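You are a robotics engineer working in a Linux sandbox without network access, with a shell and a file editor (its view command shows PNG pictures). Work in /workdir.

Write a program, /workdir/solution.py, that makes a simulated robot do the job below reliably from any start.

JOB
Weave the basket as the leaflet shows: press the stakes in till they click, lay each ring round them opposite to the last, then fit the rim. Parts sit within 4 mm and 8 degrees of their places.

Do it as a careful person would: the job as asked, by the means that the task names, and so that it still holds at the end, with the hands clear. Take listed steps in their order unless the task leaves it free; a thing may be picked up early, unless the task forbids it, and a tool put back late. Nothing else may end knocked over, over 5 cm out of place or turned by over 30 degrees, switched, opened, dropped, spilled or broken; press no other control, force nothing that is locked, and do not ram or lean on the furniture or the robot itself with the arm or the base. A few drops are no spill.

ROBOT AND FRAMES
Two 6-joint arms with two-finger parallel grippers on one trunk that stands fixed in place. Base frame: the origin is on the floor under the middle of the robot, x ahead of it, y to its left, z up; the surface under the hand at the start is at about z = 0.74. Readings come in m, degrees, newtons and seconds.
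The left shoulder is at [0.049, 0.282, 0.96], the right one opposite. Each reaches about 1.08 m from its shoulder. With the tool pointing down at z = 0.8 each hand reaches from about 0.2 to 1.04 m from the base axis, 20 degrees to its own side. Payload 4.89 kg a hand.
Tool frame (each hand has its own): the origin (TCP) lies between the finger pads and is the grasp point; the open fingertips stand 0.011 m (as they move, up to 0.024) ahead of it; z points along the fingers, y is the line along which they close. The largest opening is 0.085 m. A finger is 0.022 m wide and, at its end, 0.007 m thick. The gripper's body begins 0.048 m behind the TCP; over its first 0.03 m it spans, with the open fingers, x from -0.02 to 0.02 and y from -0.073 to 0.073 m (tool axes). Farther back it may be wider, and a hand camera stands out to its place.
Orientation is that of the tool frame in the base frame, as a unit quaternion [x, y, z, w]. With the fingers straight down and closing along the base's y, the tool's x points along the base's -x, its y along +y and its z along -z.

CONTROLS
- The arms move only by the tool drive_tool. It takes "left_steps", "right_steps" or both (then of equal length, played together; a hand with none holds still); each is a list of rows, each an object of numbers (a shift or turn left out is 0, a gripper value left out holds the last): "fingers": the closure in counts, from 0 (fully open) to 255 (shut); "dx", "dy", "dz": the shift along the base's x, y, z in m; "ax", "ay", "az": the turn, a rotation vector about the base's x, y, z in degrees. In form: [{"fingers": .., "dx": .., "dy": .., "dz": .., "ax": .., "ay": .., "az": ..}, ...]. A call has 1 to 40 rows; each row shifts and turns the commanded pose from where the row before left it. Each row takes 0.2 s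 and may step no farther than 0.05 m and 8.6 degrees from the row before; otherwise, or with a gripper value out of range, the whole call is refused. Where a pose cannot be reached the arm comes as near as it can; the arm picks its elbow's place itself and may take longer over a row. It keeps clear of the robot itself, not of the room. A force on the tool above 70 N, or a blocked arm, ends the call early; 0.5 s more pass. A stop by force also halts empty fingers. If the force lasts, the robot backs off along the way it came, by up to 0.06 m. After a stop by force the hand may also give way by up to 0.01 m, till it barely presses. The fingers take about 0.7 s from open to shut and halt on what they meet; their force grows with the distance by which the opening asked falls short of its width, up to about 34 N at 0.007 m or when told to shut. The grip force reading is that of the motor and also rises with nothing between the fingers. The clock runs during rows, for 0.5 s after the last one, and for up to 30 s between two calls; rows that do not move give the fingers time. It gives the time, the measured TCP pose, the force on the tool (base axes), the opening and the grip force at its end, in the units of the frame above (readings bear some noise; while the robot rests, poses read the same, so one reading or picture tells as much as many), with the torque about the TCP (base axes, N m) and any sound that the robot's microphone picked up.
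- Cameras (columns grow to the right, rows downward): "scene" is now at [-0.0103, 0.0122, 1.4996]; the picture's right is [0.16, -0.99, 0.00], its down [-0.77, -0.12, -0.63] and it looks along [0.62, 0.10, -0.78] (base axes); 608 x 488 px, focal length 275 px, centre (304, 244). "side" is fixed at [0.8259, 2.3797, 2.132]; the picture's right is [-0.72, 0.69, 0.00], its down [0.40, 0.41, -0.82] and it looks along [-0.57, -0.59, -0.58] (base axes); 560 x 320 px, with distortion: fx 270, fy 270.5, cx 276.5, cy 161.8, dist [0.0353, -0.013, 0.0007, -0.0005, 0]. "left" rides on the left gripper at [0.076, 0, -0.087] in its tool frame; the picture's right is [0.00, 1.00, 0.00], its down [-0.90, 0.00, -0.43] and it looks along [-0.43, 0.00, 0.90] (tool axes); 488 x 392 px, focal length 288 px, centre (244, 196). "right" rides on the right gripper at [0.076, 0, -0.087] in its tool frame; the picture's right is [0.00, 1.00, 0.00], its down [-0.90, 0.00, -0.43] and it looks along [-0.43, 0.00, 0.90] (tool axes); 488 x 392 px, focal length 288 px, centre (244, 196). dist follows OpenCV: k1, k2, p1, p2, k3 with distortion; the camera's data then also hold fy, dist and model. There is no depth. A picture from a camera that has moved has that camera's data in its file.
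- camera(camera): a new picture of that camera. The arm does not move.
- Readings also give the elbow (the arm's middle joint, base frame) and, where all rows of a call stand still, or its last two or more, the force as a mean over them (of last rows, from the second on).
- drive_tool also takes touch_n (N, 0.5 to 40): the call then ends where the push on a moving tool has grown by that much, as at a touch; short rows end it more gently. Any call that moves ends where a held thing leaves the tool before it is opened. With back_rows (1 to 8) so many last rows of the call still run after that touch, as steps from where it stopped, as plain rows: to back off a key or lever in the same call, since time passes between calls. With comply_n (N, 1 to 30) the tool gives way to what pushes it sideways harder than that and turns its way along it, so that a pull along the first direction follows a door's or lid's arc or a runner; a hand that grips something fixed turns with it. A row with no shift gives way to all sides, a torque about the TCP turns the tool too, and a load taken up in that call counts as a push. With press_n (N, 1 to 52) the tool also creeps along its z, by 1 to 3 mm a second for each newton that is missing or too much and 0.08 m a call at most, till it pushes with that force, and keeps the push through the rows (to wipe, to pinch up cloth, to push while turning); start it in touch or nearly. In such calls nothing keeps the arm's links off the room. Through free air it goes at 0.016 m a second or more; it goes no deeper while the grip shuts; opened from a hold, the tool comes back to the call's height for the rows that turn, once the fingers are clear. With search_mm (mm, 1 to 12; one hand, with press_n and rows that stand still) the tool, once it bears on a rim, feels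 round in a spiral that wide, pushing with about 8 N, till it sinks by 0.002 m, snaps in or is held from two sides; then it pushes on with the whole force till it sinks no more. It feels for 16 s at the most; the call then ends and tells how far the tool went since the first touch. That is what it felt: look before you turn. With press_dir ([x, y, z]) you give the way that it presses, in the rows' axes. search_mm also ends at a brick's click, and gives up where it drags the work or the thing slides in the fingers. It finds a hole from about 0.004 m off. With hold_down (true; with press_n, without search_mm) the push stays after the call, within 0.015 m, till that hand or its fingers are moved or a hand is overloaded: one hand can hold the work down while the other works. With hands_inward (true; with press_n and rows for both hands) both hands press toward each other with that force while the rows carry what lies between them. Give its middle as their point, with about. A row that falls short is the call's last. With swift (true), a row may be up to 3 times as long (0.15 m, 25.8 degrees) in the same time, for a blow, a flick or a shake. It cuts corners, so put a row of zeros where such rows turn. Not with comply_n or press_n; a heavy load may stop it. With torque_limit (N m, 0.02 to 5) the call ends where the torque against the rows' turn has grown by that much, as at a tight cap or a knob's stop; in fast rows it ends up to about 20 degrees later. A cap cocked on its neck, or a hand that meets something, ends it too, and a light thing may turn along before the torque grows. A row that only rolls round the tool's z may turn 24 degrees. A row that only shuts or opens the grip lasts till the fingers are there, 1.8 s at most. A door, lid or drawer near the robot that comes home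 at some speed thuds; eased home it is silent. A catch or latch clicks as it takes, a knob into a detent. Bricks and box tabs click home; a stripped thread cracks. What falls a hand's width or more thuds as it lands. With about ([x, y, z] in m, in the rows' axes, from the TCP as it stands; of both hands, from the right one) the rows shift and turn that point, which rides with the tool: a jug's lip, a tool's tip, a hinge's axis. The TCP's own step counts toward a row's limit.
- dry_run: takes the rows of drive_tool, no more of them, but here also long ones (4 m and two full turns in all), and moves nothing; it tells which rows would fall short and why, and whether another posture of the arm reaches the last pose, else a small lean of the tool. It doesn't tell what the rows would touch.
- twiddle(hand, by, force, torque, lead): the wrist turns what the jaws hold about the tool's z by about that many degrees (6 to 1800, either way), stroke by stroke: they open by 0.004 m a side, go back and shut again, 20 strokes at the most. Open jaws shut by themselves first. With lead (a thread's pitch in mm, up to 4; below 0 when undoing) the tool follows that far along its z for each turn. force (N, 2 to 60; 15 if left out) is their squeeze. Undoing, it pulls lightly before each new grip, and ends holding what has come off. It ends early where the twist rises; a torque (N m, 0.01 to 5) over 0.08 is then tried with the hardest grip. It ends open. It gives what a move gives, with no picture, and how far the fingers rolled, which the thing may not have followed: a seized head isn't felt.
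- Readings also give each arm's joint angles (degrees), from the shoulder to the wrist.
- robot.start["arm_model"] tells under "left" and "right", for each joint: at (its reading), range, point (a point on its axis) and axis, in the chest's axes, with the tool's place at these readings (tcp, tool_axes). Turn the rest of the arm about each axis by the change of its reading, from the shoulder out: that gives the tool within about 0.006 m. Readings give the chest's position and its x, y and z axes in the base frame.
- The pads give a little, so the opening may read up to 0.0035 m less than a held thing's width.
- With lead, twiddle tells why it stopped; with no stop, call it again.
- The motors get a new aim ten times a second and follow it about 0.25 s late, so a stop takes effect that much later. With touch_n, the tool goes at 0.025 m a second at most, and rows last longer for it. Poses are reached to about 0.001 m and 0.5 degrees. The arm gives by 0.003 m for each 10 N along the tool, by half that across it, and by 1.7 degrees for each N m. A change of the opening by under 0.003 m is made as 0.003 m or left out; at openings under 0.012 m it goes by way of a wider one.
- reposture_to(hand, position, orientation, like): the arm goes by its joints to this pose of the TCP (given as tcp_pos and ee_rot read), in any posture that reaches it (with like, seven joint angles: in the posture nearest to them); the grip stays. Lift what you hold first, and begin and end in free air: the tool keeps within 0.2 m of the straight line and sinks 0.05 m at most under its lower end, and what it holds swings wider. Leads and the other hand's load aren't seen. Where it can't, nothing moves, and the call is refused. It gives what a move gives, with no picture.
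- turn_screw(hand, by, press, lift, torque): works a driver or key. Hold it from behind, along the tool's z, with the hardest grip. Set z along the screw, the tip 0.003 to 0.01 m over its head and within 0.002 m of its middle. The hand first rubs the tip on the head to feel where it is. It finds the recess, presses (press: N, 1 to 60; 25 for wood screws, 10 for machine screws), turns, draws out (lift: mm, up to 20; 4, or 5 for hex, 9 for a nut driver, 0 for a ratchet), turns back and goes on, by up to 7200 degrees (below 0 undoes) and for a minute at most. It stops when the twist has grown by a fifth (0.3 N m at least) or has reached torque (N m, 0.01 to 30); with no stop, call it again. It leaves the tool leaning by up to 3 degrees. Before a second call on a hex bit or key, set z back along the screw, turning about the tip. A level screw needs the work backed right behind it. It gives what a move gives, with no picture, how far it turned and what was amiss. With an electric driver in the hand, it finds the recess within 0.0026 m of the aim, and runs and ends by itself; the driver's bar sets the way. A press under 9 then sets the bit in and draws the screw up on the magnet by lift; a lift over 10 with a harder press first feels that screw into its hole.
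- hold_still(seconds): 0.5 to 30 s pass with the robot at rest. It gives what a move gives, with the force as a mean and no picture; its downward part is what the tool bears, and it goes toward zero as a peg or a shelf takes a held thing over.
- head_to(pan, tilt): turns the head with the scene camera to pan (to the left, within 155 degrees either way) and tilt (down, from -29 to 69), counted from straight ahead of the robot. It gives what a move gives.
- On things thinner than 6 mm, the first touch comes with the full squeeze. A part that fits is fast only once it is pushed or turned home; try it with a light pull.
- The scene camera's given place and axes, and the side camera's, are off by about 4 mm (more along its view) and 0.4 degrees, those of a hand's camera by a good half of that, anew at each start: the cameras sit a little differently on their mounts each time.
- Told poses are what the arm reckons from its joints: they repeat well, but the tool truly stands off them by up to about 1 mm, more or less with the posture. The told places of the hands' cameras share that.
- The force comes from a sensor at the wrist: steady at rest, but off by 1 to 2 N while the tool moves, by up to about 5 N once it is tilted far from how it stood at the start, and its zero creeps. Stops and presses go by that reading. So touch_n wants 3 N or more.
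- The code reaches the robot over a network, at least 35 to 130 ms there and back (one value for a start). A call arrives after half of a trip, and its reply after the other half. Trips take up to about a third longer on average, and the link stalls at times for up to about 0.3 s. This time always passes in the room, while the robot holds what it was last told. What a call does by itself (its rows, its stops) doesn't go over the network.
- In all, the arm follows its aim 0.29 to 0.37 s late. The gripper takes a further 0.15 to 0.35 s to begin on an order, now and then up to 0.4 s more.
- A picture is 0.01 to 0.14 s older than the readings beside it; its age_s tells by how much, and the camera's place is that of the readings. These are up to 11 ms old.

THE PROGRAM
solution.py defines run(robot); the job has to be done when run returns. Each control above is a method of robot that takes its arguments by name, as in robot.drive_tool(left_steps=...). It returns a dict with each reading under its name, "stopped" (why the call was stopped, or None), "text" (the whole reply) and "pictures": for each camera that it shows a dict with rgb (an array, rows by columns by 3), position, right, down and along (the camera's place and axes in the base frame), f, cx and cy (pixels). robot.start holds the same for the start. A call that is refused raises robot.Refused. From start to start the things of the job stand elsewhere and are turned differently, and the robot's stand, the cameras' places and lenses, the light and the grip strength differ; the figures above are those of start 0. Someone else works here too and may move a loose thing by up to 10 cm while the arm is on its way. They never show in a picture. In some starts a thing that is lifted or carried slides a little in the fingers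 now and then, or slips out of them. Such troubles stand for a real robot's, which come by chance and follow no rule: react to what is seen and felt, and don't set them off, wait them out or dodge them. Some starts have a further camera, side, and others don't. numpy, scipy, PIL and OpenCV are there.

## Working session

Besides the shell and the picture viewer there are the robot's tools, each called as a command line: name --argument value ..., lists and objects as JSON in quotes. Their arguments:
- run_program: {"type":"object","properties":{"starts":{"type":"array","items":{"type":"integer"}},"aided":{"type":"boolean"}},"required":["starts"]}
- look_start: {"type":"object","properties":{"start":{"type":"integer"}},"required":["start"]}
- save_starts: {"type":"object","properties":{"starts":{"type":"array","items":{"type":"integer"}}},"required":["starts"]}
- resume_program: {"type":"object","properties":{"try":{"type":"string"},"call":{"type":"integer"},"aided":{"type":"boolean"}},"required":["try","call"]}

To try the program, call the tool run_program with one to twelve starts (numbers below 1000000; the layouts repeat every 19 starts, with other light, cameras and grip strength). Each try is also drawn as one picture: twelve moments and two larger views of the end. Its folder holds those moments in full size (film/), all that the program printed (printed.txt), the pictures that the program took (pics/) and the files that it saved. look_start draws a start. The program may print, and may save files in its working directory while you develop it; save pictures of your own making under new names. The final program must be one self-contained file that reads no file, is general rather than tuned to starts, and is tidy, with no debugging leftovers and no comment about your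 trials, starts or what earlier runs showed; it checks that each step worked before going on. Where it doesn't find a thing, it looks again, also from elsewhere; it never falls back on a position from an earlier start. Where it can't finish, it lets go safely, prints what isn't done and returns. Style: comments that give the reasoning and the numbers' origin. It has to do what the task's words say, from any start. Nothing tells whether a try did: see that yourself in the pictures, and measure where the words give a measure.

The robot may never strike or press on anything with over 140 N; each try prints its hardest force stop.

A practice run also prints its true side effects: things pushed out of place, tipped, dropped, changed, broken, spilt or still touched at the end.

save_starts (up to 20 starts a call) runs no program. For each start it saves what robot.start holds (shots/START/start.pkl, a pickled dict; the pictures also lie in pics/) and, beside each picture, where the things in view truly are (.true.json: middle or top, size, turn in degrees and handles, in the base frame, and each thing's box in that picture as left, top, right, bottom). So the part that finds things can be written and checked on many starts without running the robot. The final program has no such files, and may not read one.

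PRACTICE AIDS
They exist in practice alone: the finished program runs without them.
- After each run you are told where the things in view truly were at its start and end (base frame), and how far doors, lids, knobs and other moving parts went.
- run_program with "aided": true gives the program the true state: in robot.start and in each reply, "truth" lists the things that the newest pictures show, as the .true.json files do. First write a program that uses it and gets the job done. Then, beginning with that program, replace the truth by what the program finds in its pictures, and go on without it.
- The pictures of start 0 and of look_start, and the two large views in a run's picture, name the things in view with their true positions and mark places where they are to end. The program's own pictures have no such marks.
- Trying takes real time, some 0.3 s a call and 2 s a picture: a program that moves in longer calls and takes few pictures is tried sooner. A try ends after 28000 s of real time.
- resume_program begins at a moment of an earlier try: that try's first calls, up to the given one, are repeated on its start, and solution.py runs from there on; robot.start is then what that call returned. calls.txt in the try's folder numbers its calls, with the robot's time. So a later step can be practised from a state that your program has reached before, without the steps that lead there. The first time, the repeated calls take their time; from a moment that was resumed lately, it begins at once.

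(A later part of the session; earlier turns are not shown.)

```bash
cd /workdir && cat dev/build.sh && wc -l src/*.py solution.py && cat src/e_job.py
```

```text
#!/bin/bash
cd /workdir; cat src/[a-e]_*.py > solution.py
if [ -n "$1" ]; then cat dev/trace.py >> solution.py; echo "INJECT = ${2:-dict()}" >> solution.py; fi
python -c "import time;t=time.time();exec(open('solution.py').read());print('ok',len(GRIPS[STAKE]),round(time.time()-t,1))"
   135 src/a_head.py
   592 src/b_vision.py
   135 src/c_arm.py
   283 src/d_plan.py
   507 src/e_job.py
  1782 solution.py
  3434 total
# --------------------------------------------------------------------- job

# Views as (distance, yaw, lean): from near and far, from both sides and from straight above.
CALIBRATION_VIEWS = ((0.17, 80, -25), (0.16, 80, 0), (0.16, 0, 15), (0.16, -80, 0),
                     (0.23, -80, -25))
SEARCH_VIEWS = ((0.32, 0, 0), (0.33, 75, 10), (0.31, 0, -25), (0.33, -75, 10), (0.38, 0, 25))
PATIENCE = 2700.0       # seconds; about four times what the job's moves add up to


class Weaver:
    """Does the job with one arm at a time, while the other waits."""

    def __init__(self, robot):
        self.robot = robot
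        self.arms = [Arm(robot, "left"), Arm(robot, "right")]
        self.arm, self.other = self.arms
        self.bench = self.block = None
        self.to_do = ([STAKE] * len(HOLES) + [RINGS[colour] for colour in RING_ORDER] + [RIM])

    def use(self, arm):
        if arm is not self.arm:
            self.arm.park()
            self.arm, self.other = arm, self.arm
        return arm

    # -- finding things

    def calibrate_on(self, arm, guess):
        """Calibrate the arm's camera on the base; tell whether the base was there."""
        # The hand stays above everything until its own camera has made sure of the base.
        self.use(arm).travel(arm.viewpoint(guess.p, 0.28, 0), opening=MAX_OPEN)
        views = [arm.look()]
        base = base_by_holes(views[0], guess.p, 0.1)
        if base is None:
            return False
        base, _ = fit(BASE, views, base, LYING)
        for view in CALIBRATION_VIEWS:
            arm.travel(arm.viewpoint(base.p, *view), base.p[2] + 0.05)
            views.append(arm.look())
        for _ in range(2):
            arm.mount, base = calibrate(views, base)
        arm.base = base
        return agreement(BASE, base, views) > 0.5

    def find_base(self):
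        """Calibrate both arms on the base, and give wide views of the table round it."""
        middle = np.array([0.6, 0.0, TABLE_Z + BASE_H])     # of the range that the hands reach
        for aim in (None, (0, 50), (30, 45), (-30, 45)):
            for arm in (self.arm, self.other):
                arm.park()
            if aim:
                self.robot.head_to(pan=aim[0], tilt=aim[1])
            views = [View(self.robot.camera(camera="scene")["pictures"]["scene"])]
            guess = base_by_holes(views[0], middle, 0.45)
            for arm in self.arms:
                if guess is None or not self.calibrate_on(arm, guess):
                    break
                half = arm.base.p + [0.0, 0.17 * arm.outward, -BASE_H]
                arm.travel(arm.viewpoint(half, 0.42, -arm.facing(half), -10))
                views.append(arm.look())
            else:
                views[0].camera = views[0].camera.shifted(self.arm.base.p - guess.p)
                return views
        raise Trouble("the base is not to be seen")

    def peer(self, target, distance, yaw, lean):
        """A picture from that viewpoint, or None where the hand has no room there."""
        pose = self.arm.viewpoint(target, distance, yaw, lean)
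        tall = self.bench.clutter[self.bench.clutter[:, 2] > CLEAR_Z]
        if gaps(pose, hand_boxes(0.0, MAX_OPEN), tall).min(initial=1.0) < 0.005:
            return None
        self.arm.travel(pose, opening=MAX_OPEN)
        return self.arm.look()

    def sweep(self, first):
        """Table points to search about, from first outward, each with the nearer arm in use."""
        grid = [self.bench.on_table(self.bench.base.p) + [x, y, 0.0]
                for x in (-0.17, 0.08) for y in (-0.4, -0.2, 0.0, 0.2, 0.4)]
        for middle in [self.bench.on_table(first)] + sorted(
                grid, key=lambda point: level_distance(point, first)):
            self.use(min(self.arms, key=lambda arm: level_distance(arm.pivot, middle)
                         - 0.1 * (arm is self.arm)))
            yield middle

    def find_block(self, views):
        """Find the stakes' block in the views or in new ones, and measure it from close by."""
        top = self.bench.on_table(self.bench.base.p) + BLOCK_H * UP
        more = (self.peer(middle, 0.36, 0, 0) for middle in self.sweep(top))
        for view in itertools.chain(views, filter(None, more)):
            for guess, score in spot(BLOCK, view, top, 0.45, 8, 0.004)[:1]:
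                if score > 0.4 and level_distance(guess.p, top) > STAND_R:
                    arm = self.use(min(self.arms, key=lambda a: level_distance(a.pivot, guess.p)))
                    arm.travel(arm.viewpoint(guess.p, 0.28, 0))
                    near = arm.look()
                    self.block, quality = fit(BLOCK, [near], guess, LYING)
                    if quality > 0.5:
                        return near
        raise Trouble("the block with the stakes is not to be seen")

    def survey(self):
        """Find the base, the stakes, the rings and the rim, and map what else stands near."""
        views = self.find_base()
        left, right = (arm.base for arm in self.arms)
        bench = self.bench = Bench(Pose((left.p + right.p) / 2, right.R))
        views.append(self.find_block(views[:0:-1]))     # the hands' views, the newest first
        bench.add_fixed(self.block, rectangle(*BLOCK_HALF), BLOCK_H)
        bench.parts = [Part(STAKE, pose) for pose in stakes_in(self.block)]
        middle, missing = bench.on_table(bench.base.p), self.to_do[len(HOLES):]
        matches = [(score, shape, pose) for shape in dict.fromkeys(missing) for view in views[:3]
                   for pose, score in spot(shape, view, middle + shape.height * UP, 0.45, 6)]
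        for score, shape, pose in sorted(matches, key=lambda match: -match[0]):
            if (score > 0.3 and shape in missing and not bench.is_known(shape, pose)
                    and level_distance(pose.p, middle) > STAND_R):
                bench.parts.append(Part(shape, pose))
                missing.remove(shape)
        bench.parts += [Part(shape, Pose(middle), astray=True) for shape in missing]
        bench.clutter = clutter_in(views, middle)
        bench.sift_clutter()

    def note_pose(self, part, pose, views):
        """Keep a measured pose; a part that may well lie flat on the table is taken to do so.

        A shadow along its foot can draw a free fit down by 5 mm."""
        shape = part.shape
        part.pose, part.astray = shape.righted(pose), False
        flat = shape.lying(self.bench.on_table(part.middle), part.pose.yaw)
        rise = (part.pose(shape.face) - flat(shape.face))[:, 2].max()
        # Guesses 2 mm apart keep the fit from settling on the wrong side of a thin wall.
        guesses = [flat] + [flat.shifted(off) for off in loop(0.002, 6)]
        flat, quality = best_fit(shape, views, guesses, LYING, 0.002, Pose(part.middle))
        if rise < 0.004 or quality > agreement(shape, pose, views):
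            part.pose = flat

    def upright(self, part, views, middle):
        """Fits of a stake standing near middle: in a slot, in a hole, or where it was let go."""
        bench, free = self.bench, Pose(self.bench.on_table(part.pose.p))
        # One that has not clicked stands 1.5 mm high in its hole.
        holes = [bench.base * Pose(hole - (HOLE_DEPTH - 0.0015) * UP) for hole in HOLES]
        for guess in stakes_in(self.block) + holes + [free]:
            if level_distance(guess.p, middle) < 0.13:
                pose, quality = fit(STAKE, views, guess, (0.001, 0.001, 0.0001, 1, 1, 1), 0.002)
                # In light from above, about a seventh of its edges are too faint to show.
                yield pose, quality + 0.14

    def sightings(self, part, views, middle):
        """The poses in which the views may show the part, each with its margin over chance."""
        bench, shape = self.bench, part.shape
        for view in views:
            view.hide_behind(bench.bodies())
        finds = hunt(shape, views, middle, bench)
        if shape is STAKE:
            finds += self.upright(part, views, middle)
        for pose, quality in finds:
            # Chance edges make up to 0.7 of an outline.  Next to base and block less must do,
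            # as shadows and like colours blot out some of it there.
            at = Part(shape, pose).middle
            near = min(level_distance(at, thing.p) for thing in (bench.base, self.block)) < 0.1
            missed = sum(np.linalg.norm(at - miss) < 0.02 for miss in part.missed)
            if not bench.is_known(shape, pose):
                yield pose, quality - (0.62 if near else 0.75) - 0.06 * missed, views

    def seek(self, part):
        """Find a part that fell or was moved: near its last place first, then all round.

        Tells whether it turns out to lie in its place on the base."""
        shape, bench, place = part.shape, self.bench, self.place_for(part)
        best = None, -0.1, []       # a doubtful sighting is tried once all else has been searched
        for middle in self.sweep(part.middle):
            views, found = [], []
            for view in filter(None, (self.peer(middle, *view) for view in SEARCH_VIEWS)):
                views.append(view)
                if shape is not STAKE:      # one picture is enough for what lies flat
                    found = [(pose, 0.0, views) for pose, score in
                             spot(shape, view, middle + shape.height * UP, 0.25, 5)
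                             if score > 0.55 and not bench.is_known(shape, pose)]
                if found and not part.missed:
                    break
            if len(views) >= 3 and (part.missed or not found):
                if level_distance(middle, bench.base.p) < 0.13:
                    self.follow_base(views)
                    if shape is not STAKE and lies_at(shape, views, self.arm.base * place):
                        return True
                found += self.sightings(part, views, middle)
            best = max([best] + found, key=BY_QUALITY)
            if best[1] >= 0:
                break
        pose, _, part.views = best
        if pose is None:
            raise Trouble(f"the {shape.name} is not to be found")
        self.note_pose(part, pose, part.views)
        bench.sift_clutter()
        return False

    def follow_base(self, views):
        """Measure how far the base has turned on its stand; give its pose as the views show it."""
        shape = BASE if STAKE in self.to_do else Fence
        guesses = [self.arm.base.spun(yaw) for yaw in range(-21, 22, 3)]
        pose, quality = best_fit(shape, views, guesses, (7e-4, 7e-4, 1e-5, 0.01, 0.01, 3.0), 0.002)
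        # Half way between two holes only the base's round edge and chance edges would agree.
        if quality < 0.2 + agreement(shape, pose.spun(22.5), views):
            return self.arm.base
        turned = pose.yaw - self.arm.base.yaw
        for owner in self.arms + [self.bench]:
            owner.base = owner.base.spun(turned)
        for part in self.bench.parts:
            part.pose = self.bench.base * part.place if part.place else part.pose
        return pose

    # -- handling things

    def confirm(self, part):
        """Measure the part from just above it; tell whether it is still there."""
        shape, view = part.shape, self.arm.look()
        pose, _ = refine(shape, [view] + part.views, part.pose)
        # The arm errs by up to 1 mm between postures; only this last one counts for the grasp.
        pose, quality = fit(shape, [view], pose, (5e-4, 5e-4, 1e-4, 0.01, 0.01, 1.0), 0.003,
                            Pose(Part(shape, pose).middle))
        if quality < (0.35 if part.views else 0.55) or not has_its_colour(shape, pose, [view]):
            return False
        self.note_pose(part, pose, [view])
        return True

    def shove(self, part, place):
        """Push a stake that is hemmed in on its sides along its length, out into the open."""
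        plan = part.shape is STAKE and self.bench.plan([self.arm, self.other], part, place, SHOVES)
        if not plan:
            part.missed.append(part.middle)     # the sighting may have been false
            if len(part.missed) > 2:
                raise Trouble(f"no hand can get at the {part.shape.name}")
            return
        arm = self.use(plan.arm)
        arm.travel(plan.tool.shifted(0.04 * UP), opening=0.0)
        if arm.move(plan.tool, step=0.004, touch_n=4):
            onward = heading(bearing(part.middle - plan.tool(plan.grip.pinch.p)))
            arm.move(plan.tool.shifted(0.05 * onward), step=0.004, touch_n=4)
        part.failed.append(plan.tool)

    def pick(self, part, place):
        """Try to grasp the part.  Gives its seat if it is held in a grip that leads there."""
        measured = part.standing        # a stake's slot tells its place well enough
        while True:
            plan = self.bench.plan([self.arm, self.other], part, place,
                                   TOP_GRIPS if part.standing else GRIPS[part.shape])
            if plan is None:
                return self.shove(part, place)
            arm, grip, tool, seat = plan
            above = tool.shifted(-0.04 * way_in(tool))
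            if level_distance(arm.pose.p, above.p) < 0.015 and arm.pose.angle_to(above) < 15:
                arm.move(above, opening=grip.opening)
            else:
                self.use(arm).travel(above, opening=grip.opening)
            if measured:
                break
            measured = self.confirm(part)
            if not measured:
                part.missed += [part.middle] if part.views else []
                return None
        # To get round a lying stake the fingertips feel for what it lies on.
        feel = 0.002 if part.shape is STAKE and not part.standing else 0.0
        lowest = tool.shifted(feel * way_in(tool))
        if arm.move(lowest, step=0.003 if feel else 0.005, touch_n=4):
            arm.settle(lowest)
        else:
            arm.move(arm.pose.shifted(0.0006 * UP))
        if np.linalg.norm(arm.pose.p - tool.p) < 0.004:
            arm.fingers(grip.width - 0.006 if grip.width > 0.03 else 0.0)
            # A band that is pinched askew may twist till it lies flat between the pads.
            if (grip.width - 0.0035 if grip.ready else 0.0015) < arm.width < grip.width + 0.004:
                # Pads that close by 1 mm more on a stake have only its point left between them.
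                arm.holding = (2 * STAKE_R - 0.001 if part.shape is STAKE
                               else max(arm.width - 0.003, arm.width / 2))
                part.grip, part.views, part.missed, part.failed = grip, [], [], []
                part.held = arm.pose.inverse() * tool * grip.held
                part.held.p[1] = grip.held.p[1]     # the fingers have centred it
                return seat
            part.missed += [part.middle] if arm.width < 0.0015 else []
            arm.fingers(grip.opening)
        arm.move(above, step=0.015)
        part.failed.append(tool)
        return None

    def carry(self, part, pose):
        """Lift the held part and take it to that pose."""
        goal = pose * part.held.inverse()
        start, end = self.bench.lowest_way(self.arm, part, goal)
        self.arm.move(start, step=0.012)
        return self.arm.move(end, goal, step=0.025)

    def let_go(self, part):
        arm = self.arm
        part.pose, arm.holding = part.shape.righted(arm.pose * part.held), 0.0
        arm.fingers(part.grip.opening)
        arm.move(arm.pose.at_height(max(CLEAR_Z, arm.pose.p[2] + 0.03)), step=0.02)

    def set_aside(self, part, place):
        """Lay the held part down on a free piece of the table."""
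        arm, part.astray = self.arm, True
        self.carry(part, self.bench.resting_pose([arm, self.other], part, place))
        arm.move(arm.pose.shifted(-0.03 * UP), step=0.003, touch_n=4)
        self.let_go(part)

    # -- the job's steps

    def raise_foot(self, part, height):
        """Move straight up or down till the held stake's foot is that high above the base."""
        arm = self.arm
        rise = arm.base.p[2] + height - arm.pose(part.held.p)[2]
        if rise > 0.001:
            arm.move(arm.pose.shifted(rise * UP), step=0.006)
        elif rise < -0.001:
            arm.move(arm.pose.shifted(rise * UP), step=0.006, touch_n=5)

    def poke(self, part, seat):
        """Lower the held stake toward seat till it touches; give how deep its foot went."""
        arm = self.arm
        over = seat.shifted((HOLE_DEPTH + 0.006) * UP)
        arm.move(over * part.held.inverse(), step=0.004, touch_n=5)
        # The wrist stops up to 0.5 degrees short, nearly 1 mm at the foot: make that up.
        for _ in range(3):
            off = (seat.p - arm.pose(part.held.p)) * [1, 1, 0]
            if np.linalg.norm(off) < 0.0004 or arm.stopped:
                break
            arm.move(arm.pose.shifted(off - 0.001 * UP))
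        if not arm.stopped:
            arm.move(arm.pose.shifted(-0.022 * UP), step=0.002, touch_n=5)
        return arm.base.p[2] - arm.pose(part.held.p)[2]

    def gauge(self, part, seat):
        """Measure the held stake thoroughly; tell whether its foot was seen."""
        arm = self.arm
        # Standing it on the bare base tells how far out it is held, which no picture does.
        self.raise_foot(part, 0.007)
        depth = self.poke(part, seat.shifted(0.008 * heading(bearing(seat.p - arm.base.p))))
        part.held = arm.pose.inverse() * (arm.pose * part.held).shifted(depth * UP)
        # The pictures are taken from heights at which no other stake hides the foot.
        stood, bodies, views = arm.pose, self.bench.bodies(part), []
        for height in np.arange(0.012, 0.16, 0.02):
            tool = stood.shifted(height * UP)
            if len(views) < 3 and not hidden(tool(part.held.p), tool, bodies):
                self.raise_foot(part, height)
                views.append(arm.look())
        held = held_stake(views, part.held, part.grip.pinch) if views else None
        part.held = held or part.held
        return held is not None

    def push_home(self):
        for force in (10, 20, 30):      # the stake slides in the fingers at about 23 N
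            self.arm.move(self.arm.pose.shifted(-0.012 * UP), step=0.002, touch_n=force)

    def work_in(self, part, seat):
        """Take the held stake to its hole and try it there, ever more thoroughly."""
        arm = self.arm
        if not self.carry(part, arm.base * seat.at_height(0.015)):
            return
        # From 7 mm up the foot shows against the dark hole.  With the holes measured in the
        # same picture, the arm's own error drops out.
        self.raise_foot(part, 0.007)
        view = arm.look()
        hole = self.follow_base([view]) * seat
        if part.standing:
            part.held = arm.pose.inverse() * fit(
                STAKE_OVER_HOLE, [view], arm.pose * part.held,
                (0.001, 1e-4, 1e-4, 0.03, 2.0, 0.01), 0.003, arm.pose * part.grip.pinch)[0]
            if self.poke(part, hole) > HOLE_DEPTH / 2:
                self.push_home()
        if not self.gauge(part, hole):
            return
        # A hole catches the foot from about 1 mm off.  The doubt lies mostly along the pads.
        steps = 0.0012 * heading(arm.pose.yaw + np.array([0.0, 90.0]))
        for off in sorted(itertools.product(range(-3, 4), (-1, 0, 1)), key=np.linalg.norm)[:17]:
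            self.raise_foot(part, 0.007)
            hole = self.follow_base([arm.look()]) * seat
            if self.poke(part, hole.shifted(off @ steps)) > HOLE_DEPTH / 2:
                self.push_home()

    def press_in(self, part, seat):
        """Press the held stake into its hole; tell whether it is fast there."""
        hole = self.arm.base(seat.p)
        try:
            if not part.stands_in(hole):
                self.work_in(part, seat)
                return False
            self.push_home()    # it fell in by itself; if it does not click now, it has already
        except Clicked:
            pass
        self.let_go(part)
        return level_distance(part.pose.p, hole) < 0.015      # half way to the next hole

    def is_laid(self, part, place):
        """Look, from a second side if need be, whether the ring or rim sits in its place."""
        arm, views = self.arm, []
        place, target = arm.base * place, arm.base.p + 0.05 * UP
        yaw = np.clip(wrap(arm.pose.yaw - arm.facing(target)), -90, 90)
        for yaw in (yaw, yaw - np.copysign(60.0, yaw)):
            arm.travel(arm.viewpoint(target, 0.21, yaw), opening=MAX_OPEN)
            views.append(arm.look())
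            if lies_at(part.shape, views, place):
                return True
        return False

    def thread_on(self, part, seat):
        """Lower the held ring or rim over the stakes; tell whether it went down."""
        arm = self.arm
        hover = seat.at_height(STAKE_L - HOLE_DEPTH + part.shape.height + 0.018)
        if not self.carry(part, arm.base * hover):
            return False
        for _ in range(3):
            view = arm.look()
            pose = held_flat(part.shape, view, arm.pose * part.held, arm.pose * part.grip.pinch)
            if pose is None:
                return False
            part.held = arm.pose.inverse() * pose
            self.follow_base([view])
            arm.settle(arm.base * hover.shifted(-0.012 * UP) * part.held.inverse())
            goal = arm.base * seat.shifted(-0.002 * UP) * part.held.inverse()
            arm.move(goal, step=0.004, touch_n=5)
            if arm.pose.p[2] < goal.p[2] + 0.005:
                self.let_go(part)
                return True
            arm.move(arm.base * hover * part.held.inverse(), step=0.008)
        return False

    def place_for(self, part):
        """Where on the base the part belongs, given what is fitted so far."""
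        bench = self.bench
        fitted = [other for other in bench.parts if other.place]
        if part.shape is not STAKE:
            # Each layer is turned by one stake from the last.
            layers = [other.shape.height for other in fitted if other.shape is not STAKE]
            return Pose((sum(layers) + part.shape.height) * UP).spun(45.0 * len(layers))
        # The hole farthest from the block comes first, so that no stake is in the way of the next.
        hole = max((h for h in HOLES if all(level_distance(h, f.place.p) > 0.01 for f in fitted)),
                   key=lambda h: (part.stands_in(bench.base(h)),
                                  level_distance(bench.base(h), self.block.p)))
        return Pose(hole - HOLE_DEPTH * UP)

    def attempt(self, part):
        """One go at bringing the part to its place; gives that place if it got there."""
        if part.astray and self.seek(part):
            return self.place_for(part)
        place = self.place_for(part)
        seat = self.pick(part, place)
        if seat and (self.press_in(part, seat) if part.shape is STAKE
                     else self.thread_on(part, seat) and self.is_laid(part, place)):
            return place
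        if self.arm.holding:
            self.set_aside(part, place)
        return None

    def install(self, part):
        """Fit the part, starting afresh after any mishap."""
        for _ in range(10):
            if self.arm.time > PATIENCE:
                break
            try:
                part.place = self.attempt(part)
            except Slipped:
                print(f"The {part.shape.name} slipped from the fingers.")
                self.let_go(part)
            part.astray = not part.place
            if part.place:
                part.pose = self.bench.base * part.place
                self.to_do.remove(part.shape)
                return
        raise Trouble(f"the {part.shape.name} would not go in its place")

    def set_stakes(self):
        # The nearest comes first, so that none has to be carried over the others.
        stakes = sorted((part for part in self.bench.parts if part.shape is STAKE),
                        key=lambda part: level_distance(part.middle, self.bench.base.p))
        for count, part in enumerate(stakes):
            try:
                self.install(part)
            except Trouble:
                # One that fell among the others may be got at once they are gone.
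                if count >= len(HOLES):
                    raise
                part.astray = True
                stakes.append(part)

    def weave(self):
        """Lay the rings in the leaflet's order, and then the rim."""
        while self.to_do:
            self.install(min((part for part in self.bench.parts
                              if part.shape is self.to_do[0] and not part.place),
                             key=lambda part: part.astray))

    def withdraw(self):
        """Put down what is still held, and take both hands clear."""
        for arm in (self.arm, self.other):
            if arm.holding:
                arm.holding = 0.0
                arm.move(arm.pose.at_height(TABLE_Z), step=0.005, touch_n=4)
                arm.fingers(arm.width + 0.012)
            arm.park()


def run(robot):
    weaver = Weaver(robot)
    try:
        weaver.survey()
        weaver.set_stakes()
        weaver.weave()
        print("Done: eight stakes clicked in; eight rings and the rim seen in their places.")
    except (Trouble, robot.Refused) as trouble:
        print(f"Stopped: {trouble}.  Not fitted:", ", ".join(s.name for s in weaver.to_do))
    weaver.withdraw()
```

```bash
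cd /workdir && cat src/a_head.py src/c_arm.py && cat dev/trace.py
```

```text
"""Weave the basket: press in eight stakes, lay eight wavy rings, fit the rim.

Every part is found by fitting its known outline to the edges in a picture.  The
hand cameras are first calibrated on the holes of the base, because they sit
about 2 mm off their told place and a stake has only about 1 mm to spare.  A held
part is measured again just before it is put down, since it may have slid.
Units are metres and degrees, in the robot's base frame unless said otherwise.
"""
import itertools
import operator
from collections import Counter, namedtuple

import cv2
import numpy as np
from scipy.ndimage import map_coordinates
from scipy.optimize import least_squares
from scipy.spatial import cKDTree
from scipy.spatial.transform import Rotation

# The leaflet's steps 3 to 10, from the bottom up.  Its first ring passes outside
# the stake at the front.
RING_ORDER = ("orange", "orange", "white", "green", "green", "white", "orange", "orange")

# The kit's sizes, measured in rectified close-up pictures.
TABLE_Z = 0.74              # as told; refined from the base's measured height
BASE_H = 0.028              # top of the base above the table
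BASE_R = 0.053
STAND_R = 0.066             # the wider step under the base
CIRCLE_R = 0.040            # the eight holes of base and rim lie on this circle
HOLE_DEPTH = 0.012
STAKE_L, STAKE_R, STAKE_POINT = 0.111, 0.0035, 0.008
RING_WAVE, RING_WALL, RING_H = 0.00625, 0.0024, 0.010   # radius: CIRCLE_R + WAVE cos 4a
RIM_IN, RIM_OUT, RIM_H, RIM_HOLE_R = 0.030, 0.050, 0.008, 0.0042
BLOCK_HALF = (0.036, 0.075)  # the block that the stakes come in
BLOCK_H, BLOCK_FLOOR = 0.026, 0.006
BLOCK_SLOTS = [(x, y) for x in (-0.022, 0.022) for y in (0.06, 0.02, -0.02, -0.06)]

# The robot, from its description and its arm model.
MAX_OPEN = 0.0853
CAMERA_AT = np.array([0.076, 0.0, -0.087])      # tool frame
CAMERA_AXIS = np.array([-0.43, 0.0, 0.903])
FINGERS_DOWN = np.diag([-1.0, 1.0, -1.0])
UP = np.array([0.0, 0.0, 1.0])
REACH = 0.810               # shoulder to wrist; the two links span 0.817
CLEAR_Z = TABLE_Z + 0.19    # the tallest things that a hand passes over stand 0.145 high


class Trouble(Exception):
    """A step cannot be done; the text says which."""


class Slipped(Exception):
    """The held part has left the fingers."""


class Clicked(Slipped):
    """The held stake has latched.  Moving it any more would lift the base out of its stand."""


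# ---------------------------------------------------------------- geometry

def turn(axis, degrees):
    return Rotation.from_euler(axis, degrees, degrees=True).as_matrix()


def heading(degrees):
    """Level unit vector(s) at that angle from the x axis."""
    a = np.radians(degrees)
    return np.stack([np.cos(a), np.sin(a), np.zeros_like(a)], -1)


def bearing(vector):
    return float(np.degrees(np.arctan2(vector[1], vector[0])))


def wrap(angle, period=360.0):
    return (angle + period / 2) % period - period / 2


def unit(v):
    return v / np.maximum(np.linalg.norm(v, axis=-1, keepdims=True), 1e-12)


def level_distance(a, b):
    return np.linalg.norm((np.asarray(a) - b)[..., :2], axis=-1)


def hand_axes(yaw, lean=0.0):
    """Tool axes with the fingers down, then swung by lean toward the direction yaw.

    The camera is on the side facing away from yaw."""
    return turn("z", yaw) @ turn("y", -lean) @ FINGERS_DOWN


class Pose:
    """A place p and axes R; a * b chains two, a(points) maps points out of it."""

    def __init__(self, p=(0.0, 0.0, 0.0), R=np.eye(3)):
        self.p, self.R = np.array(p, float), np.array(R, float)

    def __mul__(self, other):
        return Pose(self(other.p), self.R @ other.R)

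    def __call__(self, points):
        return np.asarray(points) @ self.R.T + self.p

    def inverse(self):
        return Pose(-self.R.T @ self.p, self.R.T)

    def shifted(self, shift):
        return Pose(self.p + shift, self.R)

    def at_height(self, z):
        return Pose([self.p[0], self.p[1], z], self.R)

    def nudged(self, step):
        """Moved in its own axes by three shifts and a rotation vector."""
        return self * Pose(step[:3], Rotation.from_rotvec(step[3:], degrees=True).as_matrix())

    def spun(self, degrees):
        return Pose(self.p, self.R @ turn("z", degrees))

    def angle_to(self, other):
        return float(np.degrees(Rotation.from_matrix(self.R.T @ other.R).magnitude()))

    @property
    def yaw(self):
        """The turn about the vertical, read from the y axis, which is kept about level."""
        return wrap(bearing(self.R[:, 1]) - 90.0)

    @property
    def tilt(self):
        return float(np.degrees(np.arccos(np.clip(self.R[2, 2], -1, 1))))


# -------------------------------------------------------------------- arms

class Arm:
    """One arm with its gripper and camera."""

    def __init__(self, robot, side):
        self.robot, self.side = robot, side
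        self.outward = 1.0 if side == "left" else -1.0
        self.pivot = np.add(robot.start["chest position"],
                            robot.start["arm_model"][side]["point"][0])
        self.mount = np.zeros(6)    # the camera's true place, as a nudge of the told one
        self.base = None            # the basket's base as this arm reckons it
        self.holding = 0.0          # while a part is held: the opening under which it is lost
        self.note(robot.start)

    def note(self, reply):
        self.pose = Pose(reply[self.side + "_tcp_pos"],
                         Rotation.from_quat(reply[self.side + "_ee_rot"]).as_matrix())
        self.width = reply[self.side + "_grip_width"]
        self.stopped = reply["stopped"] or ""
        self.time = reply["t"]

    def mind_load(self, reply):
        """Break off whatever is being done with the held part once it latches or is lost."""
        clicked = "snap" in str(reply.get("heard"))
        if self.holding and (clicked or self.width < self.holding
                             or "left the tool" in self.stopped):
            self.holding = 0.0
            raise Clicked if clicked else Slipped

    def drive(self, rows, **options):
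        reply = self.robot.drive_tool(**{self.side + "_steps": rows}, **options)
        self.note(reply)
        self.mind_load(reply)

    def look(self):
        reply = self.robot.camera(camera=self.side)
        self.mind_load(reply)
        return View(reply["pictures"][self.side], self.mount, self.pose, self.width)

    def facing(self, point):
        return bearing(point - self.pivot)

    def twist(self, pose):
        """The hand's yaw away from the arm's own plane: nearly the last joint's angle."""
        plane = self.facing(pose.p) + self.outward * 11.0   # the wrist is set 0.133 m inward
        return wrap(pose.yaw - plane)

    def wrist(self, pose):
        """How far the forearm's end is ahead of and above the shoulder (arm model's links)."""
        wrist = pose.p - 0.242 * pose.R[:, 2] - self.pivot
        level = max(np.hypot(wrist[0], wrist[1]), 0.14)
        ahead = heading(bearing(wrist) + self.outward * np.degrees(np.arcsin(0.133 / level)))
        across = unit(np.array([-pose.R[2, 2], pose.R[:, 2] @ ahead]))
        return np.array([wrist @ ahead, wrist[2]]) - 0.1 * across

    def strain(self, pose):
        """A cost for stretching and twisting the arm so; infinite where it cannot."""
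        wrist, twist = self.wrist(pose), abs(self.twist(pose))
        stretch = np.linalg.norm(wrist)
        if not 0.2 < stretch <= REACH or twist > 160 or self.pivot[2] + wrist[1] < CLEAR_Z + 0.03:
            return np.inf
        return 2.0 * stretch + 0.6 * (twist / 160) ** 2

    def drawn_in(self, pose):
        """The pose, brought toward the shoulder as far as the reach demands."""
        excess = np.linalg.norm(self.wrist(pose)) - REACH
        return pose.shifted(-1.15 * max(excess, 0.0) * heading(self.facing(pose.p)))

    def path(self, start, goal, step):
        """Poses along a straight line, turning the way that keeps off the wrist's stop."""
        needed = (self.twist(goal) - self.twist(start)
                  + wrap(self.facing(goal.p) - self.facing(start.p)))
        yaw = needed + wrap(goal.yaw - start.yaw - needed)
        tilt = Rotation.from_matrix(turn("z", -yaw) @ goal.R @ start.R.T).as_rotvec(degrees=True)
        # Down among things it goes 12 mm a row at most.  Should it meet one, the 0.3 s of lag at
        # 3.3 N a mm then add no more than 60 N to the 70 N at which the robot stops.
        sink = start.p[2] - goal.p[2] if goal.p[2] < CLEAR_Z else 0.0
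        count = int(np.ceil(max(np.linalg.norm(goal.p - start.p) / step, sink / 0.012,
                                (abs(yaw) + np.linalg.norm(tilt)) / 8.0, 1)))
        return [self.drawn_in(Pose(
            start.p + share * (goal.p - start.p),
            turn("z", share * yaw) @ Pose().nudged(np.r_[0, 0, 0, share * tilt]).R @ start.R))
            for share in np.arange(1, count + 1) / count]

    def move(self, *goals, step=0.035, opening=None, **options):
        """Go through the poses; tell whether the last was come to without a stop."""
        poses = [self.pose]
        for goal in goals:
            poses += self.path(poses[-1], goal, step)
        steps = [np.r_[b.p - a.p, Rotation.from_matrix(b.R @ a.R.T).as_rotvec(degrees=True)]
                 for a, b in zip(poses, poses[1:])]
        # The arm lags by a third of a second: ease out, so that the reading is settled.
        steps[-1:] = [steps[-1] * share for share in (0.7, 0.3, 0.0)]
        rows = [dict(zip(("dx", "dy", "dz", "ax", "ay", "az"), map(float, s))) for s in steps]
        if opening is not None:
            rows[0]["fingers"] = self.counts(opening)
        for first in range(0, len(rows), 40):
            self.drive(rows[first:first + 40], **options)
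            if self.stopped:
                return False
        return np.linalg.norm(self.pose.p - goals[-1].p) < 0.004

    def settle(self, goal):
        """Take out what is left of a move's error, down to the joints' stiction."""
        for _ in range(2):
            if np.linalg.norm(self.pose.p - goal.p) > 0.0004 or self.pose.angle_to(goal) > 0.2:
                self.move(goal, step=0.005)

    def travel(self, goal, clear=CLEAR_Z, opening=None):
        """Go up to the height clear, across while the fingers are set, and down to the goal."""
        if self.pose.p[2] < clear - 0.005:
            self.move(self.pose.at_height(clear))
        return self.move(goal.at_height(max(goal.p[2], clear)), goal, opening=opening)

    @staticmethod
    def counts(opening):
        return int(round(255 * (1 - np.clip(opening / MAX_OPEN, 0, 1))))

    def fingers(self, opening):
        self.drive([{"fingers": self.counts(opening)}, {}])

    def viewpoint(self, target, distance, yaw, lean=0.0):
        """The pose that has the target in mid picture, seen yaw off the arm's own side."""
        axes = hand_axes(self.facing(target) + yaw, lean)
        return self.drawn_in(Pose(target - axes @ (CAMERA_AT + distance * CAMERA_AXIS), axes))

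    def park(self):
        """Wait before the own shoulder, out of the other arm's way and the head's view."""
        rest = Pose([self.pivot[0] + 0.31, self.pivot[1] + 0.16 * self.outward, TABLE_Z + 0.3],
                    FINGERS_DOWN)
        if np.linalg.norm(self.pose.p - rest.p) > 0.02:
            self.travel(rest, opening=MAX_OPEN)




# ===== DEV ONLY =====
import pickle, time, traceback
np.set_printoptions(precision=4, suppress=True, linewidth=200)
LOG, TXT, DEPTH = [], [], [0]
def say(*a): TXT.append('  ' * DEPTH[0] + ' '.join(str(x) for x in a))
def brief(x):
    if isinstance(x, Pose): return f'P{x.p} y{x.yaw:.0f} t{x.tilt:.0f}'
    if isinstance(x, Part): return f'<{x.shape.name} {x.middle} t{x.pose.tilt:.0f} y{x.pose.yaw:.0f}{" astray" * x.astray}>'
    if isinstance(x, Grip): return f'G(pinch{x.pinch.p} w{x.width} c{x.cost:.1f} a{180 - x.held.tilt:.0f} h{x.held.inverse()(x.pinch.p)[2]:.3f} {x.ready})'
    if isinstance(x, Arm): return x.side
    if isinstance(x, View): return f'V{getattr(x, "n", "")}'
    if isinstance(x, (Flat, Rod)): return x.name
    if isinstance(x, np.ndarray) and x.size > 6: return f'[{len(x)}]'
    if isinstance(x, (list, tuple)): return '(' + ', '.join(brief(y) for y in x[:6]) + ')'
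    if isinstance(x, (float, np.floating)): return f'{x:.3f}'
    return str(x)
COUNT = {}
def traced(owner, name, skip=1):
    get = owner.get if isinstance(owner, dict) else lambda n: getattr(owner, n)
    f = get(name)
    def g(*a, **k):
        COUNT[name] = COUNT.get(name, 0) + 1
        say('>' + name, *[brief(x) for x in a[skip:]]); n = len(TXT); DEPTH[0] += 1; t = time.process_time()
        if name == 'hunt': LOG.append(dict(tag='hunt', shape=a[0].name, views=[v.n for v in a[1]], middle=a[2], rest=(a[3].bodies(), np.float32(a[3].clutter))))
        try: r = f(*a, **k)
        except Exception as e:
            DEPTH[0] -= 1; say('!' + name, repr(e)); raise
        DEPTH[0] -= 1; t = time.process_time() - t
        out = f' = {brief(r)}' + (f' [{t:.0f}s]' if t > 2 else '')
        if len(TXT) == n: TXT[-1] += out
        else: say('<' + name + out)
        return r
    owner.__setitem__(name, g) if isinstance(owner, dict) else setattr(owner, name, g)
_sight = Weaver.sightings
Weaver.sightings = lambda *a: sorted(_sight(*a), key=BY_QUALITY, reverse=True)[:2]
for n in 'shove follow_base sightings calibrate_on find_block seek confirm pick poke gauge set_aside press_in is_laid thread_on install'.split(): traced(Weaver, n)
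for n in 'plan lowest_way'.split(): traced(Bench, n, 9)
_hunt = hunt
def hunt(shape, views, middle, *rest):
    F = sorted(_hunt(shape, views, middle, *rest), key=BY_QUALITY, reverse=True)
    if not INJECT.get('oracle'): return F
    nm = {'stake': 'stake', 'rim': 'rim'}.get(shape.name, shape.name.split()[0] + ' wavy')
    known = [p.middle for p in W[0].bench.parts if not p.astray and p.shape is shape]
    T = [t for v in views for t in LOG[v.n]['truth'] if nm in t['name'] and np.abs(t['centre'] - middle)[:2].max() < .19
         and all(np.linalg.norm(t['centre'] - q) > .012 for q in known)]
    if not T: return F
    t = min(T[::-1], key=lambda t: round(float(level_distance(t['centre'], middle)), 2)); say('ORACLE', t)
    c = [0, 0, STAKE_L / 2 if shape is STAKE else -shape.height / 2]; tilt = t.get('tilt', 0)
    G = [f for f in F if f[1] > (.72 if shape is STAKE else .55) and not W[0].bench.is_known(shape, f[0])]
    if (np.linalg.norm(G[0][0](c) - t['centre']) < .004 if G else tilt < 3 and t['centre'][2] > .765): return F
    say('HUNTMISS', brief(G)); print('HUNTMISS', len(LOG) - 1, t['centre'], tilt)
    Rs = [turn('z', a) @ turn('y', tilt) @ turn('z', b) for a in range(0, 360, 2 if shape is STAKE else 15 if 2 < tilt < 178 else 360)
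          for b in ([0] if shape is STAKE else np.arange(0, shape.period, 7.5))]
    best = max((Pose(t['centre'] - R @ c, R) for R in Rs), key=lambda p: agreement(shape, p, views[:3]))
    p, q = fit(shape, views, best, ANYHOW); return [(p, q + (tilt > 3 or shape is not STAKE))]
for n in 'held_stake held_flat hunt lies_at'.split(): traced(globals(), n, 9)
def _look(self):
    rep = self.robot.camera(camera=self.side); self.mind_load(rep); pic = dict(rep['pictures'][self.side])
    v = View(pic, self.mount, self.pose, self.width); v.n = len(LOG)
    pic['rgb'] = cv2.imencode('.png', pic['rgb'])[1].tobytes()
    LOG.append(dict(tag='look', cam=self.side, pic=pic, truth=rep.get('truth'), mount=self.mount, tool=(self.pose.p, self.pose.R), width=self.width,
                    parts=[(p.shape.name, p.pose.p, p.pose.R, p.astray) for p in W[0].bench.parts] if W[0].bench else []))
    say('look', v.n); return v
Arm.look = _look
_note = Arm.note
def note(self, reply):
    _note(self, reply); self.reply = reply
Arm.note = note
_drive = Arm.drive
RNG = np.random.default_rng()
DROP = []
def drive(self, rows, **o):
    COUNT['drive'] = COUNT.get('drive', 0) + 1
    if COUNT['drive'] > INJECT.get('budget', 700): raise RuntimeError('budget')
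    if DROP and self.holding and not o and 'fingers' not in rows[0]:
        DROP[0] -= len(rows)
        if DROP[0] < 0:
            rows = rows[:DROP.pop()] + [{}]; rows[max(0, len(rows) - 4)]['fingers'] = self.counts(self.width + 0.008); self.holding = 0.0
            _drive(self, rows); say('INJECTED DROP', self.pose.p); COUNT['injected'] = COUNT.get('injected', 0) + 1
            raise Slipped
    try: _drive(self, rows, **o)
    except Clicked: raise
    except Slipped:
        say('SLIPPED', self.pose.p); print('SLIPPED', self.pose.p, self.width); raise
    finally:
        r = self.reply
        if o or self.stopped or r.get('heard') or (len(rows) == 2 and 'fingers' in rows[0]):
            say(f'drive t{r["t"]:.0f}', self.side, o, self.pose.p, 'w', self.width, r[self.side + '_ft_force'], self.stopped[:40], r.get('heard', ''))
Arm.drive = drive
_carry = Weaver.carry
def carry(self, part, pose):
    if not hasattr(part, 'once') and RNG.random() < INJECT.get(part.shape.name.split()[-1], 0):
        goal = pose * part.held.inverse(); a, b = self.bench.lowest_way(self.arm, part, goal)
        n1, n2 = len(self.arm.path(self.arm.pose, a, .012)) + 2, len(self.arm.path(a, b, .025))
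        DROP[:] = [n1 + int(RNG.integers(-3, n2 // 2 if RNG.random() < .6 else n2 + 3))]
    if not hasattr(part, 'once') and part.standing and not DROP and RNG.random() < INJECT.get('hole', 0):
        part.once = True; arm = self.arm; kind = COUNT['injected'] = COUNT.get('injected', 0) + 1; kind %= 4
        if kind == 3:
            free = [h for h in HOLES if all(level_distance(h, p.place.p) > .04 for p in self.bench.parts if p.place)]
            if free: pose = Pose(arm.base(free[-1] + .015 * UP), pose.R)
        _carry(self, part, pose); h, arm.holding = arm.holding, 0.0; arm.fingers(0.011); say('INJECTED DROP hole kind', kind)
        if kind in (1, 3): raise Slipped
        arm.fingers(0.0)
        if kind == 2: arm.holding = 1e-4 if arm.width > .002 else h; return True
        arm.move(arm.pose.shifted(-0.008 * UP), step=0.002, touch_n=12); raise Slipped
    part.once = True
    try: return _carry(self, part, pose)
    finally: DROP.clear()
Weaver.carry = carry
W = []
_init = Weaver.__init__
def init(self, robot): W.append(self); _init(self, robot)
Weaver.__init__ = init
_survey = Weaver.survey
def survey(self):
    _survey(self); say('base', brief(self.bench.base), 'block', brief(self.block), [brief(a.base) for a in self.arms])
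    for p in self.bench.parts[8:]: say(brief(p))
    LOG.append(dict(tag='bench', base=(self.bench.base.p, self.bench.base.R), block=(self.block.p, self.block.R), clutter=np.float32(self.bench.clutter)))
Weaver.survey = survey
_run = run
def run(robot):
    if INJECT.get('stakes_only'): Weaver.weave = lambda self: None
    try: _run(robot)
    except Exception: print(traceback.format_exc()[-900:])
    finally:
        print({k: v for k, v in COUNT.items() if k in 'drive seek hunt pick poke gauge set_aside injected'.split()}, f'cpu {time.process_time():.0f}')
        pickle.dump(LOG, open('data.pkl', 'wb')); open('log.txt', 'w').write('\n'.join(TXT) + '\n')
```

```bash
cd /workdir && tail -2 solution.py && cat dev/odd.sh dev/pattern.sh dev/brief.sh && ls -d runs/* 2>/dev/null | tail -5; ls
```

```text
        pickle.dump(LOG, open('data.pkl', 'wb')); open('log.txt', 'w').write('\n'.join(TXT) + '\n')
INJECT = dict(hole=.7,stakes_only=1,budget=450)
#!/bin/bash
cd /workdir; for r in runs/$1*; do echo "== $r"; dev/brief.sh $(basename $r) | sed 's/ b-\?[01]\b//g; s/(c1.5 a30 h.091 T)//' | grep -v "^stake: [lr] p1\?[0-9] presT$\|: [lr] threT is_lT$"; done; date
#!/bin/bash
# numbers of drives between pictures
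for r in /workdir/runs/$1*; do echo -n "$(basename $r): "; awk '{c=substr($4,1,1); if(c=="c"){printf "%d ",n; n=0} else if(c=="h") printf "HEAD "; else n++}' $r/calls.txt; echo; done; date
#!/bin/bash
# condensed log of a run
python - "$@" <<'P'
import sys,re
out=[];cur=''
for l in open(f'/workdir/runs/{sys.argv[1]}/log.txt'):
    s=re.sub(r' +',' ',l.strip()); s=re.sub(r'(\d\.\d\d\d)\d',r'\1',s).replace('0.','.').replace('[ ','[').replace(' ]',']')
    if s.startswith('>install'): out.append(cur); cur=s[9:].split('[')[0].strip('< ')+':'
    elif s.startswith('>plan') and '=' in s and not cur.endswith('aside'):
        m=re.search(r'\((\w)\w+, G\(pinch\[(\S+).* (c\S+ a\S+ h\S+) (\w)',s); t=f' {m[1]}({m[3]} {m[4]})'.replace('(c.0 a15 h.091 T)','').replace('(c.0 a0 h-.003 T)','') if m else ' noplan'
        if not cur.endswith(t): cur+=t
    elif s.startswith('INJECTED'): cur+=' DROP'
    elif s.startswith('SLIPPED'): cur+=' SLIP'+s[8:]
    elif s.startswith('ORACLE'): pass
    elif s.startswith('>pick') and ('DROP' in cur or 'SLIP' in cur or 'aside' in cur or 'gone' in cur): cur+=' @'+s[s.index('['):s.index('>',2)]
    elif 'hunt =' in s:
        m=re.search(r't(\d+), (\d?\.\d\d)',s); cur+=f' H{m[2]}t{m[1]}' if m else ' H-'
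    elif s.startswith('>follow_base'):
        t=' '+re.search(r'y-?\d+',s.split('=')[-1])[0].replace('y-0','y0').replace('y','b')
        if t!=globals().get('last'): cur+=t
        last=t
    elif s.startswith('>shove'): cur+=' SHOVE'
    elif s.startswith('<poke'): cur+=' p%d'%round(1000*float(s.split()[2]))
    elif s.startswith('<gauge'): cur+=' G'+s.split()[2][0]
    elif s.startswith('<confirm = False'): cur+=' gone'
    elif s.startswith('<pick = None'): cur+=' nopick'
    elif s.startswith('>set_aside'): cur+=' aside'
    elif s.startswith(('<press_in','<thread_on','<is_laid')): cur+=' '+s[1:5]+s.split()[2][0]
    elif s.startswith('!install'): cur+=' '+s[9:]
    elif s.startswith('drive') and '{}' in s and 'stopped' in s and 'held' not in s: cur+=' FORCE!'
print('\n'.join(x[:700] for x in out[1:]+[cur]))
P
runs/023_start61
runs/023_start62
runs/024_start62
runs/025_start62
runs/026_start62
dev
pics
runs
shots
solution.py
src
start0
v
```

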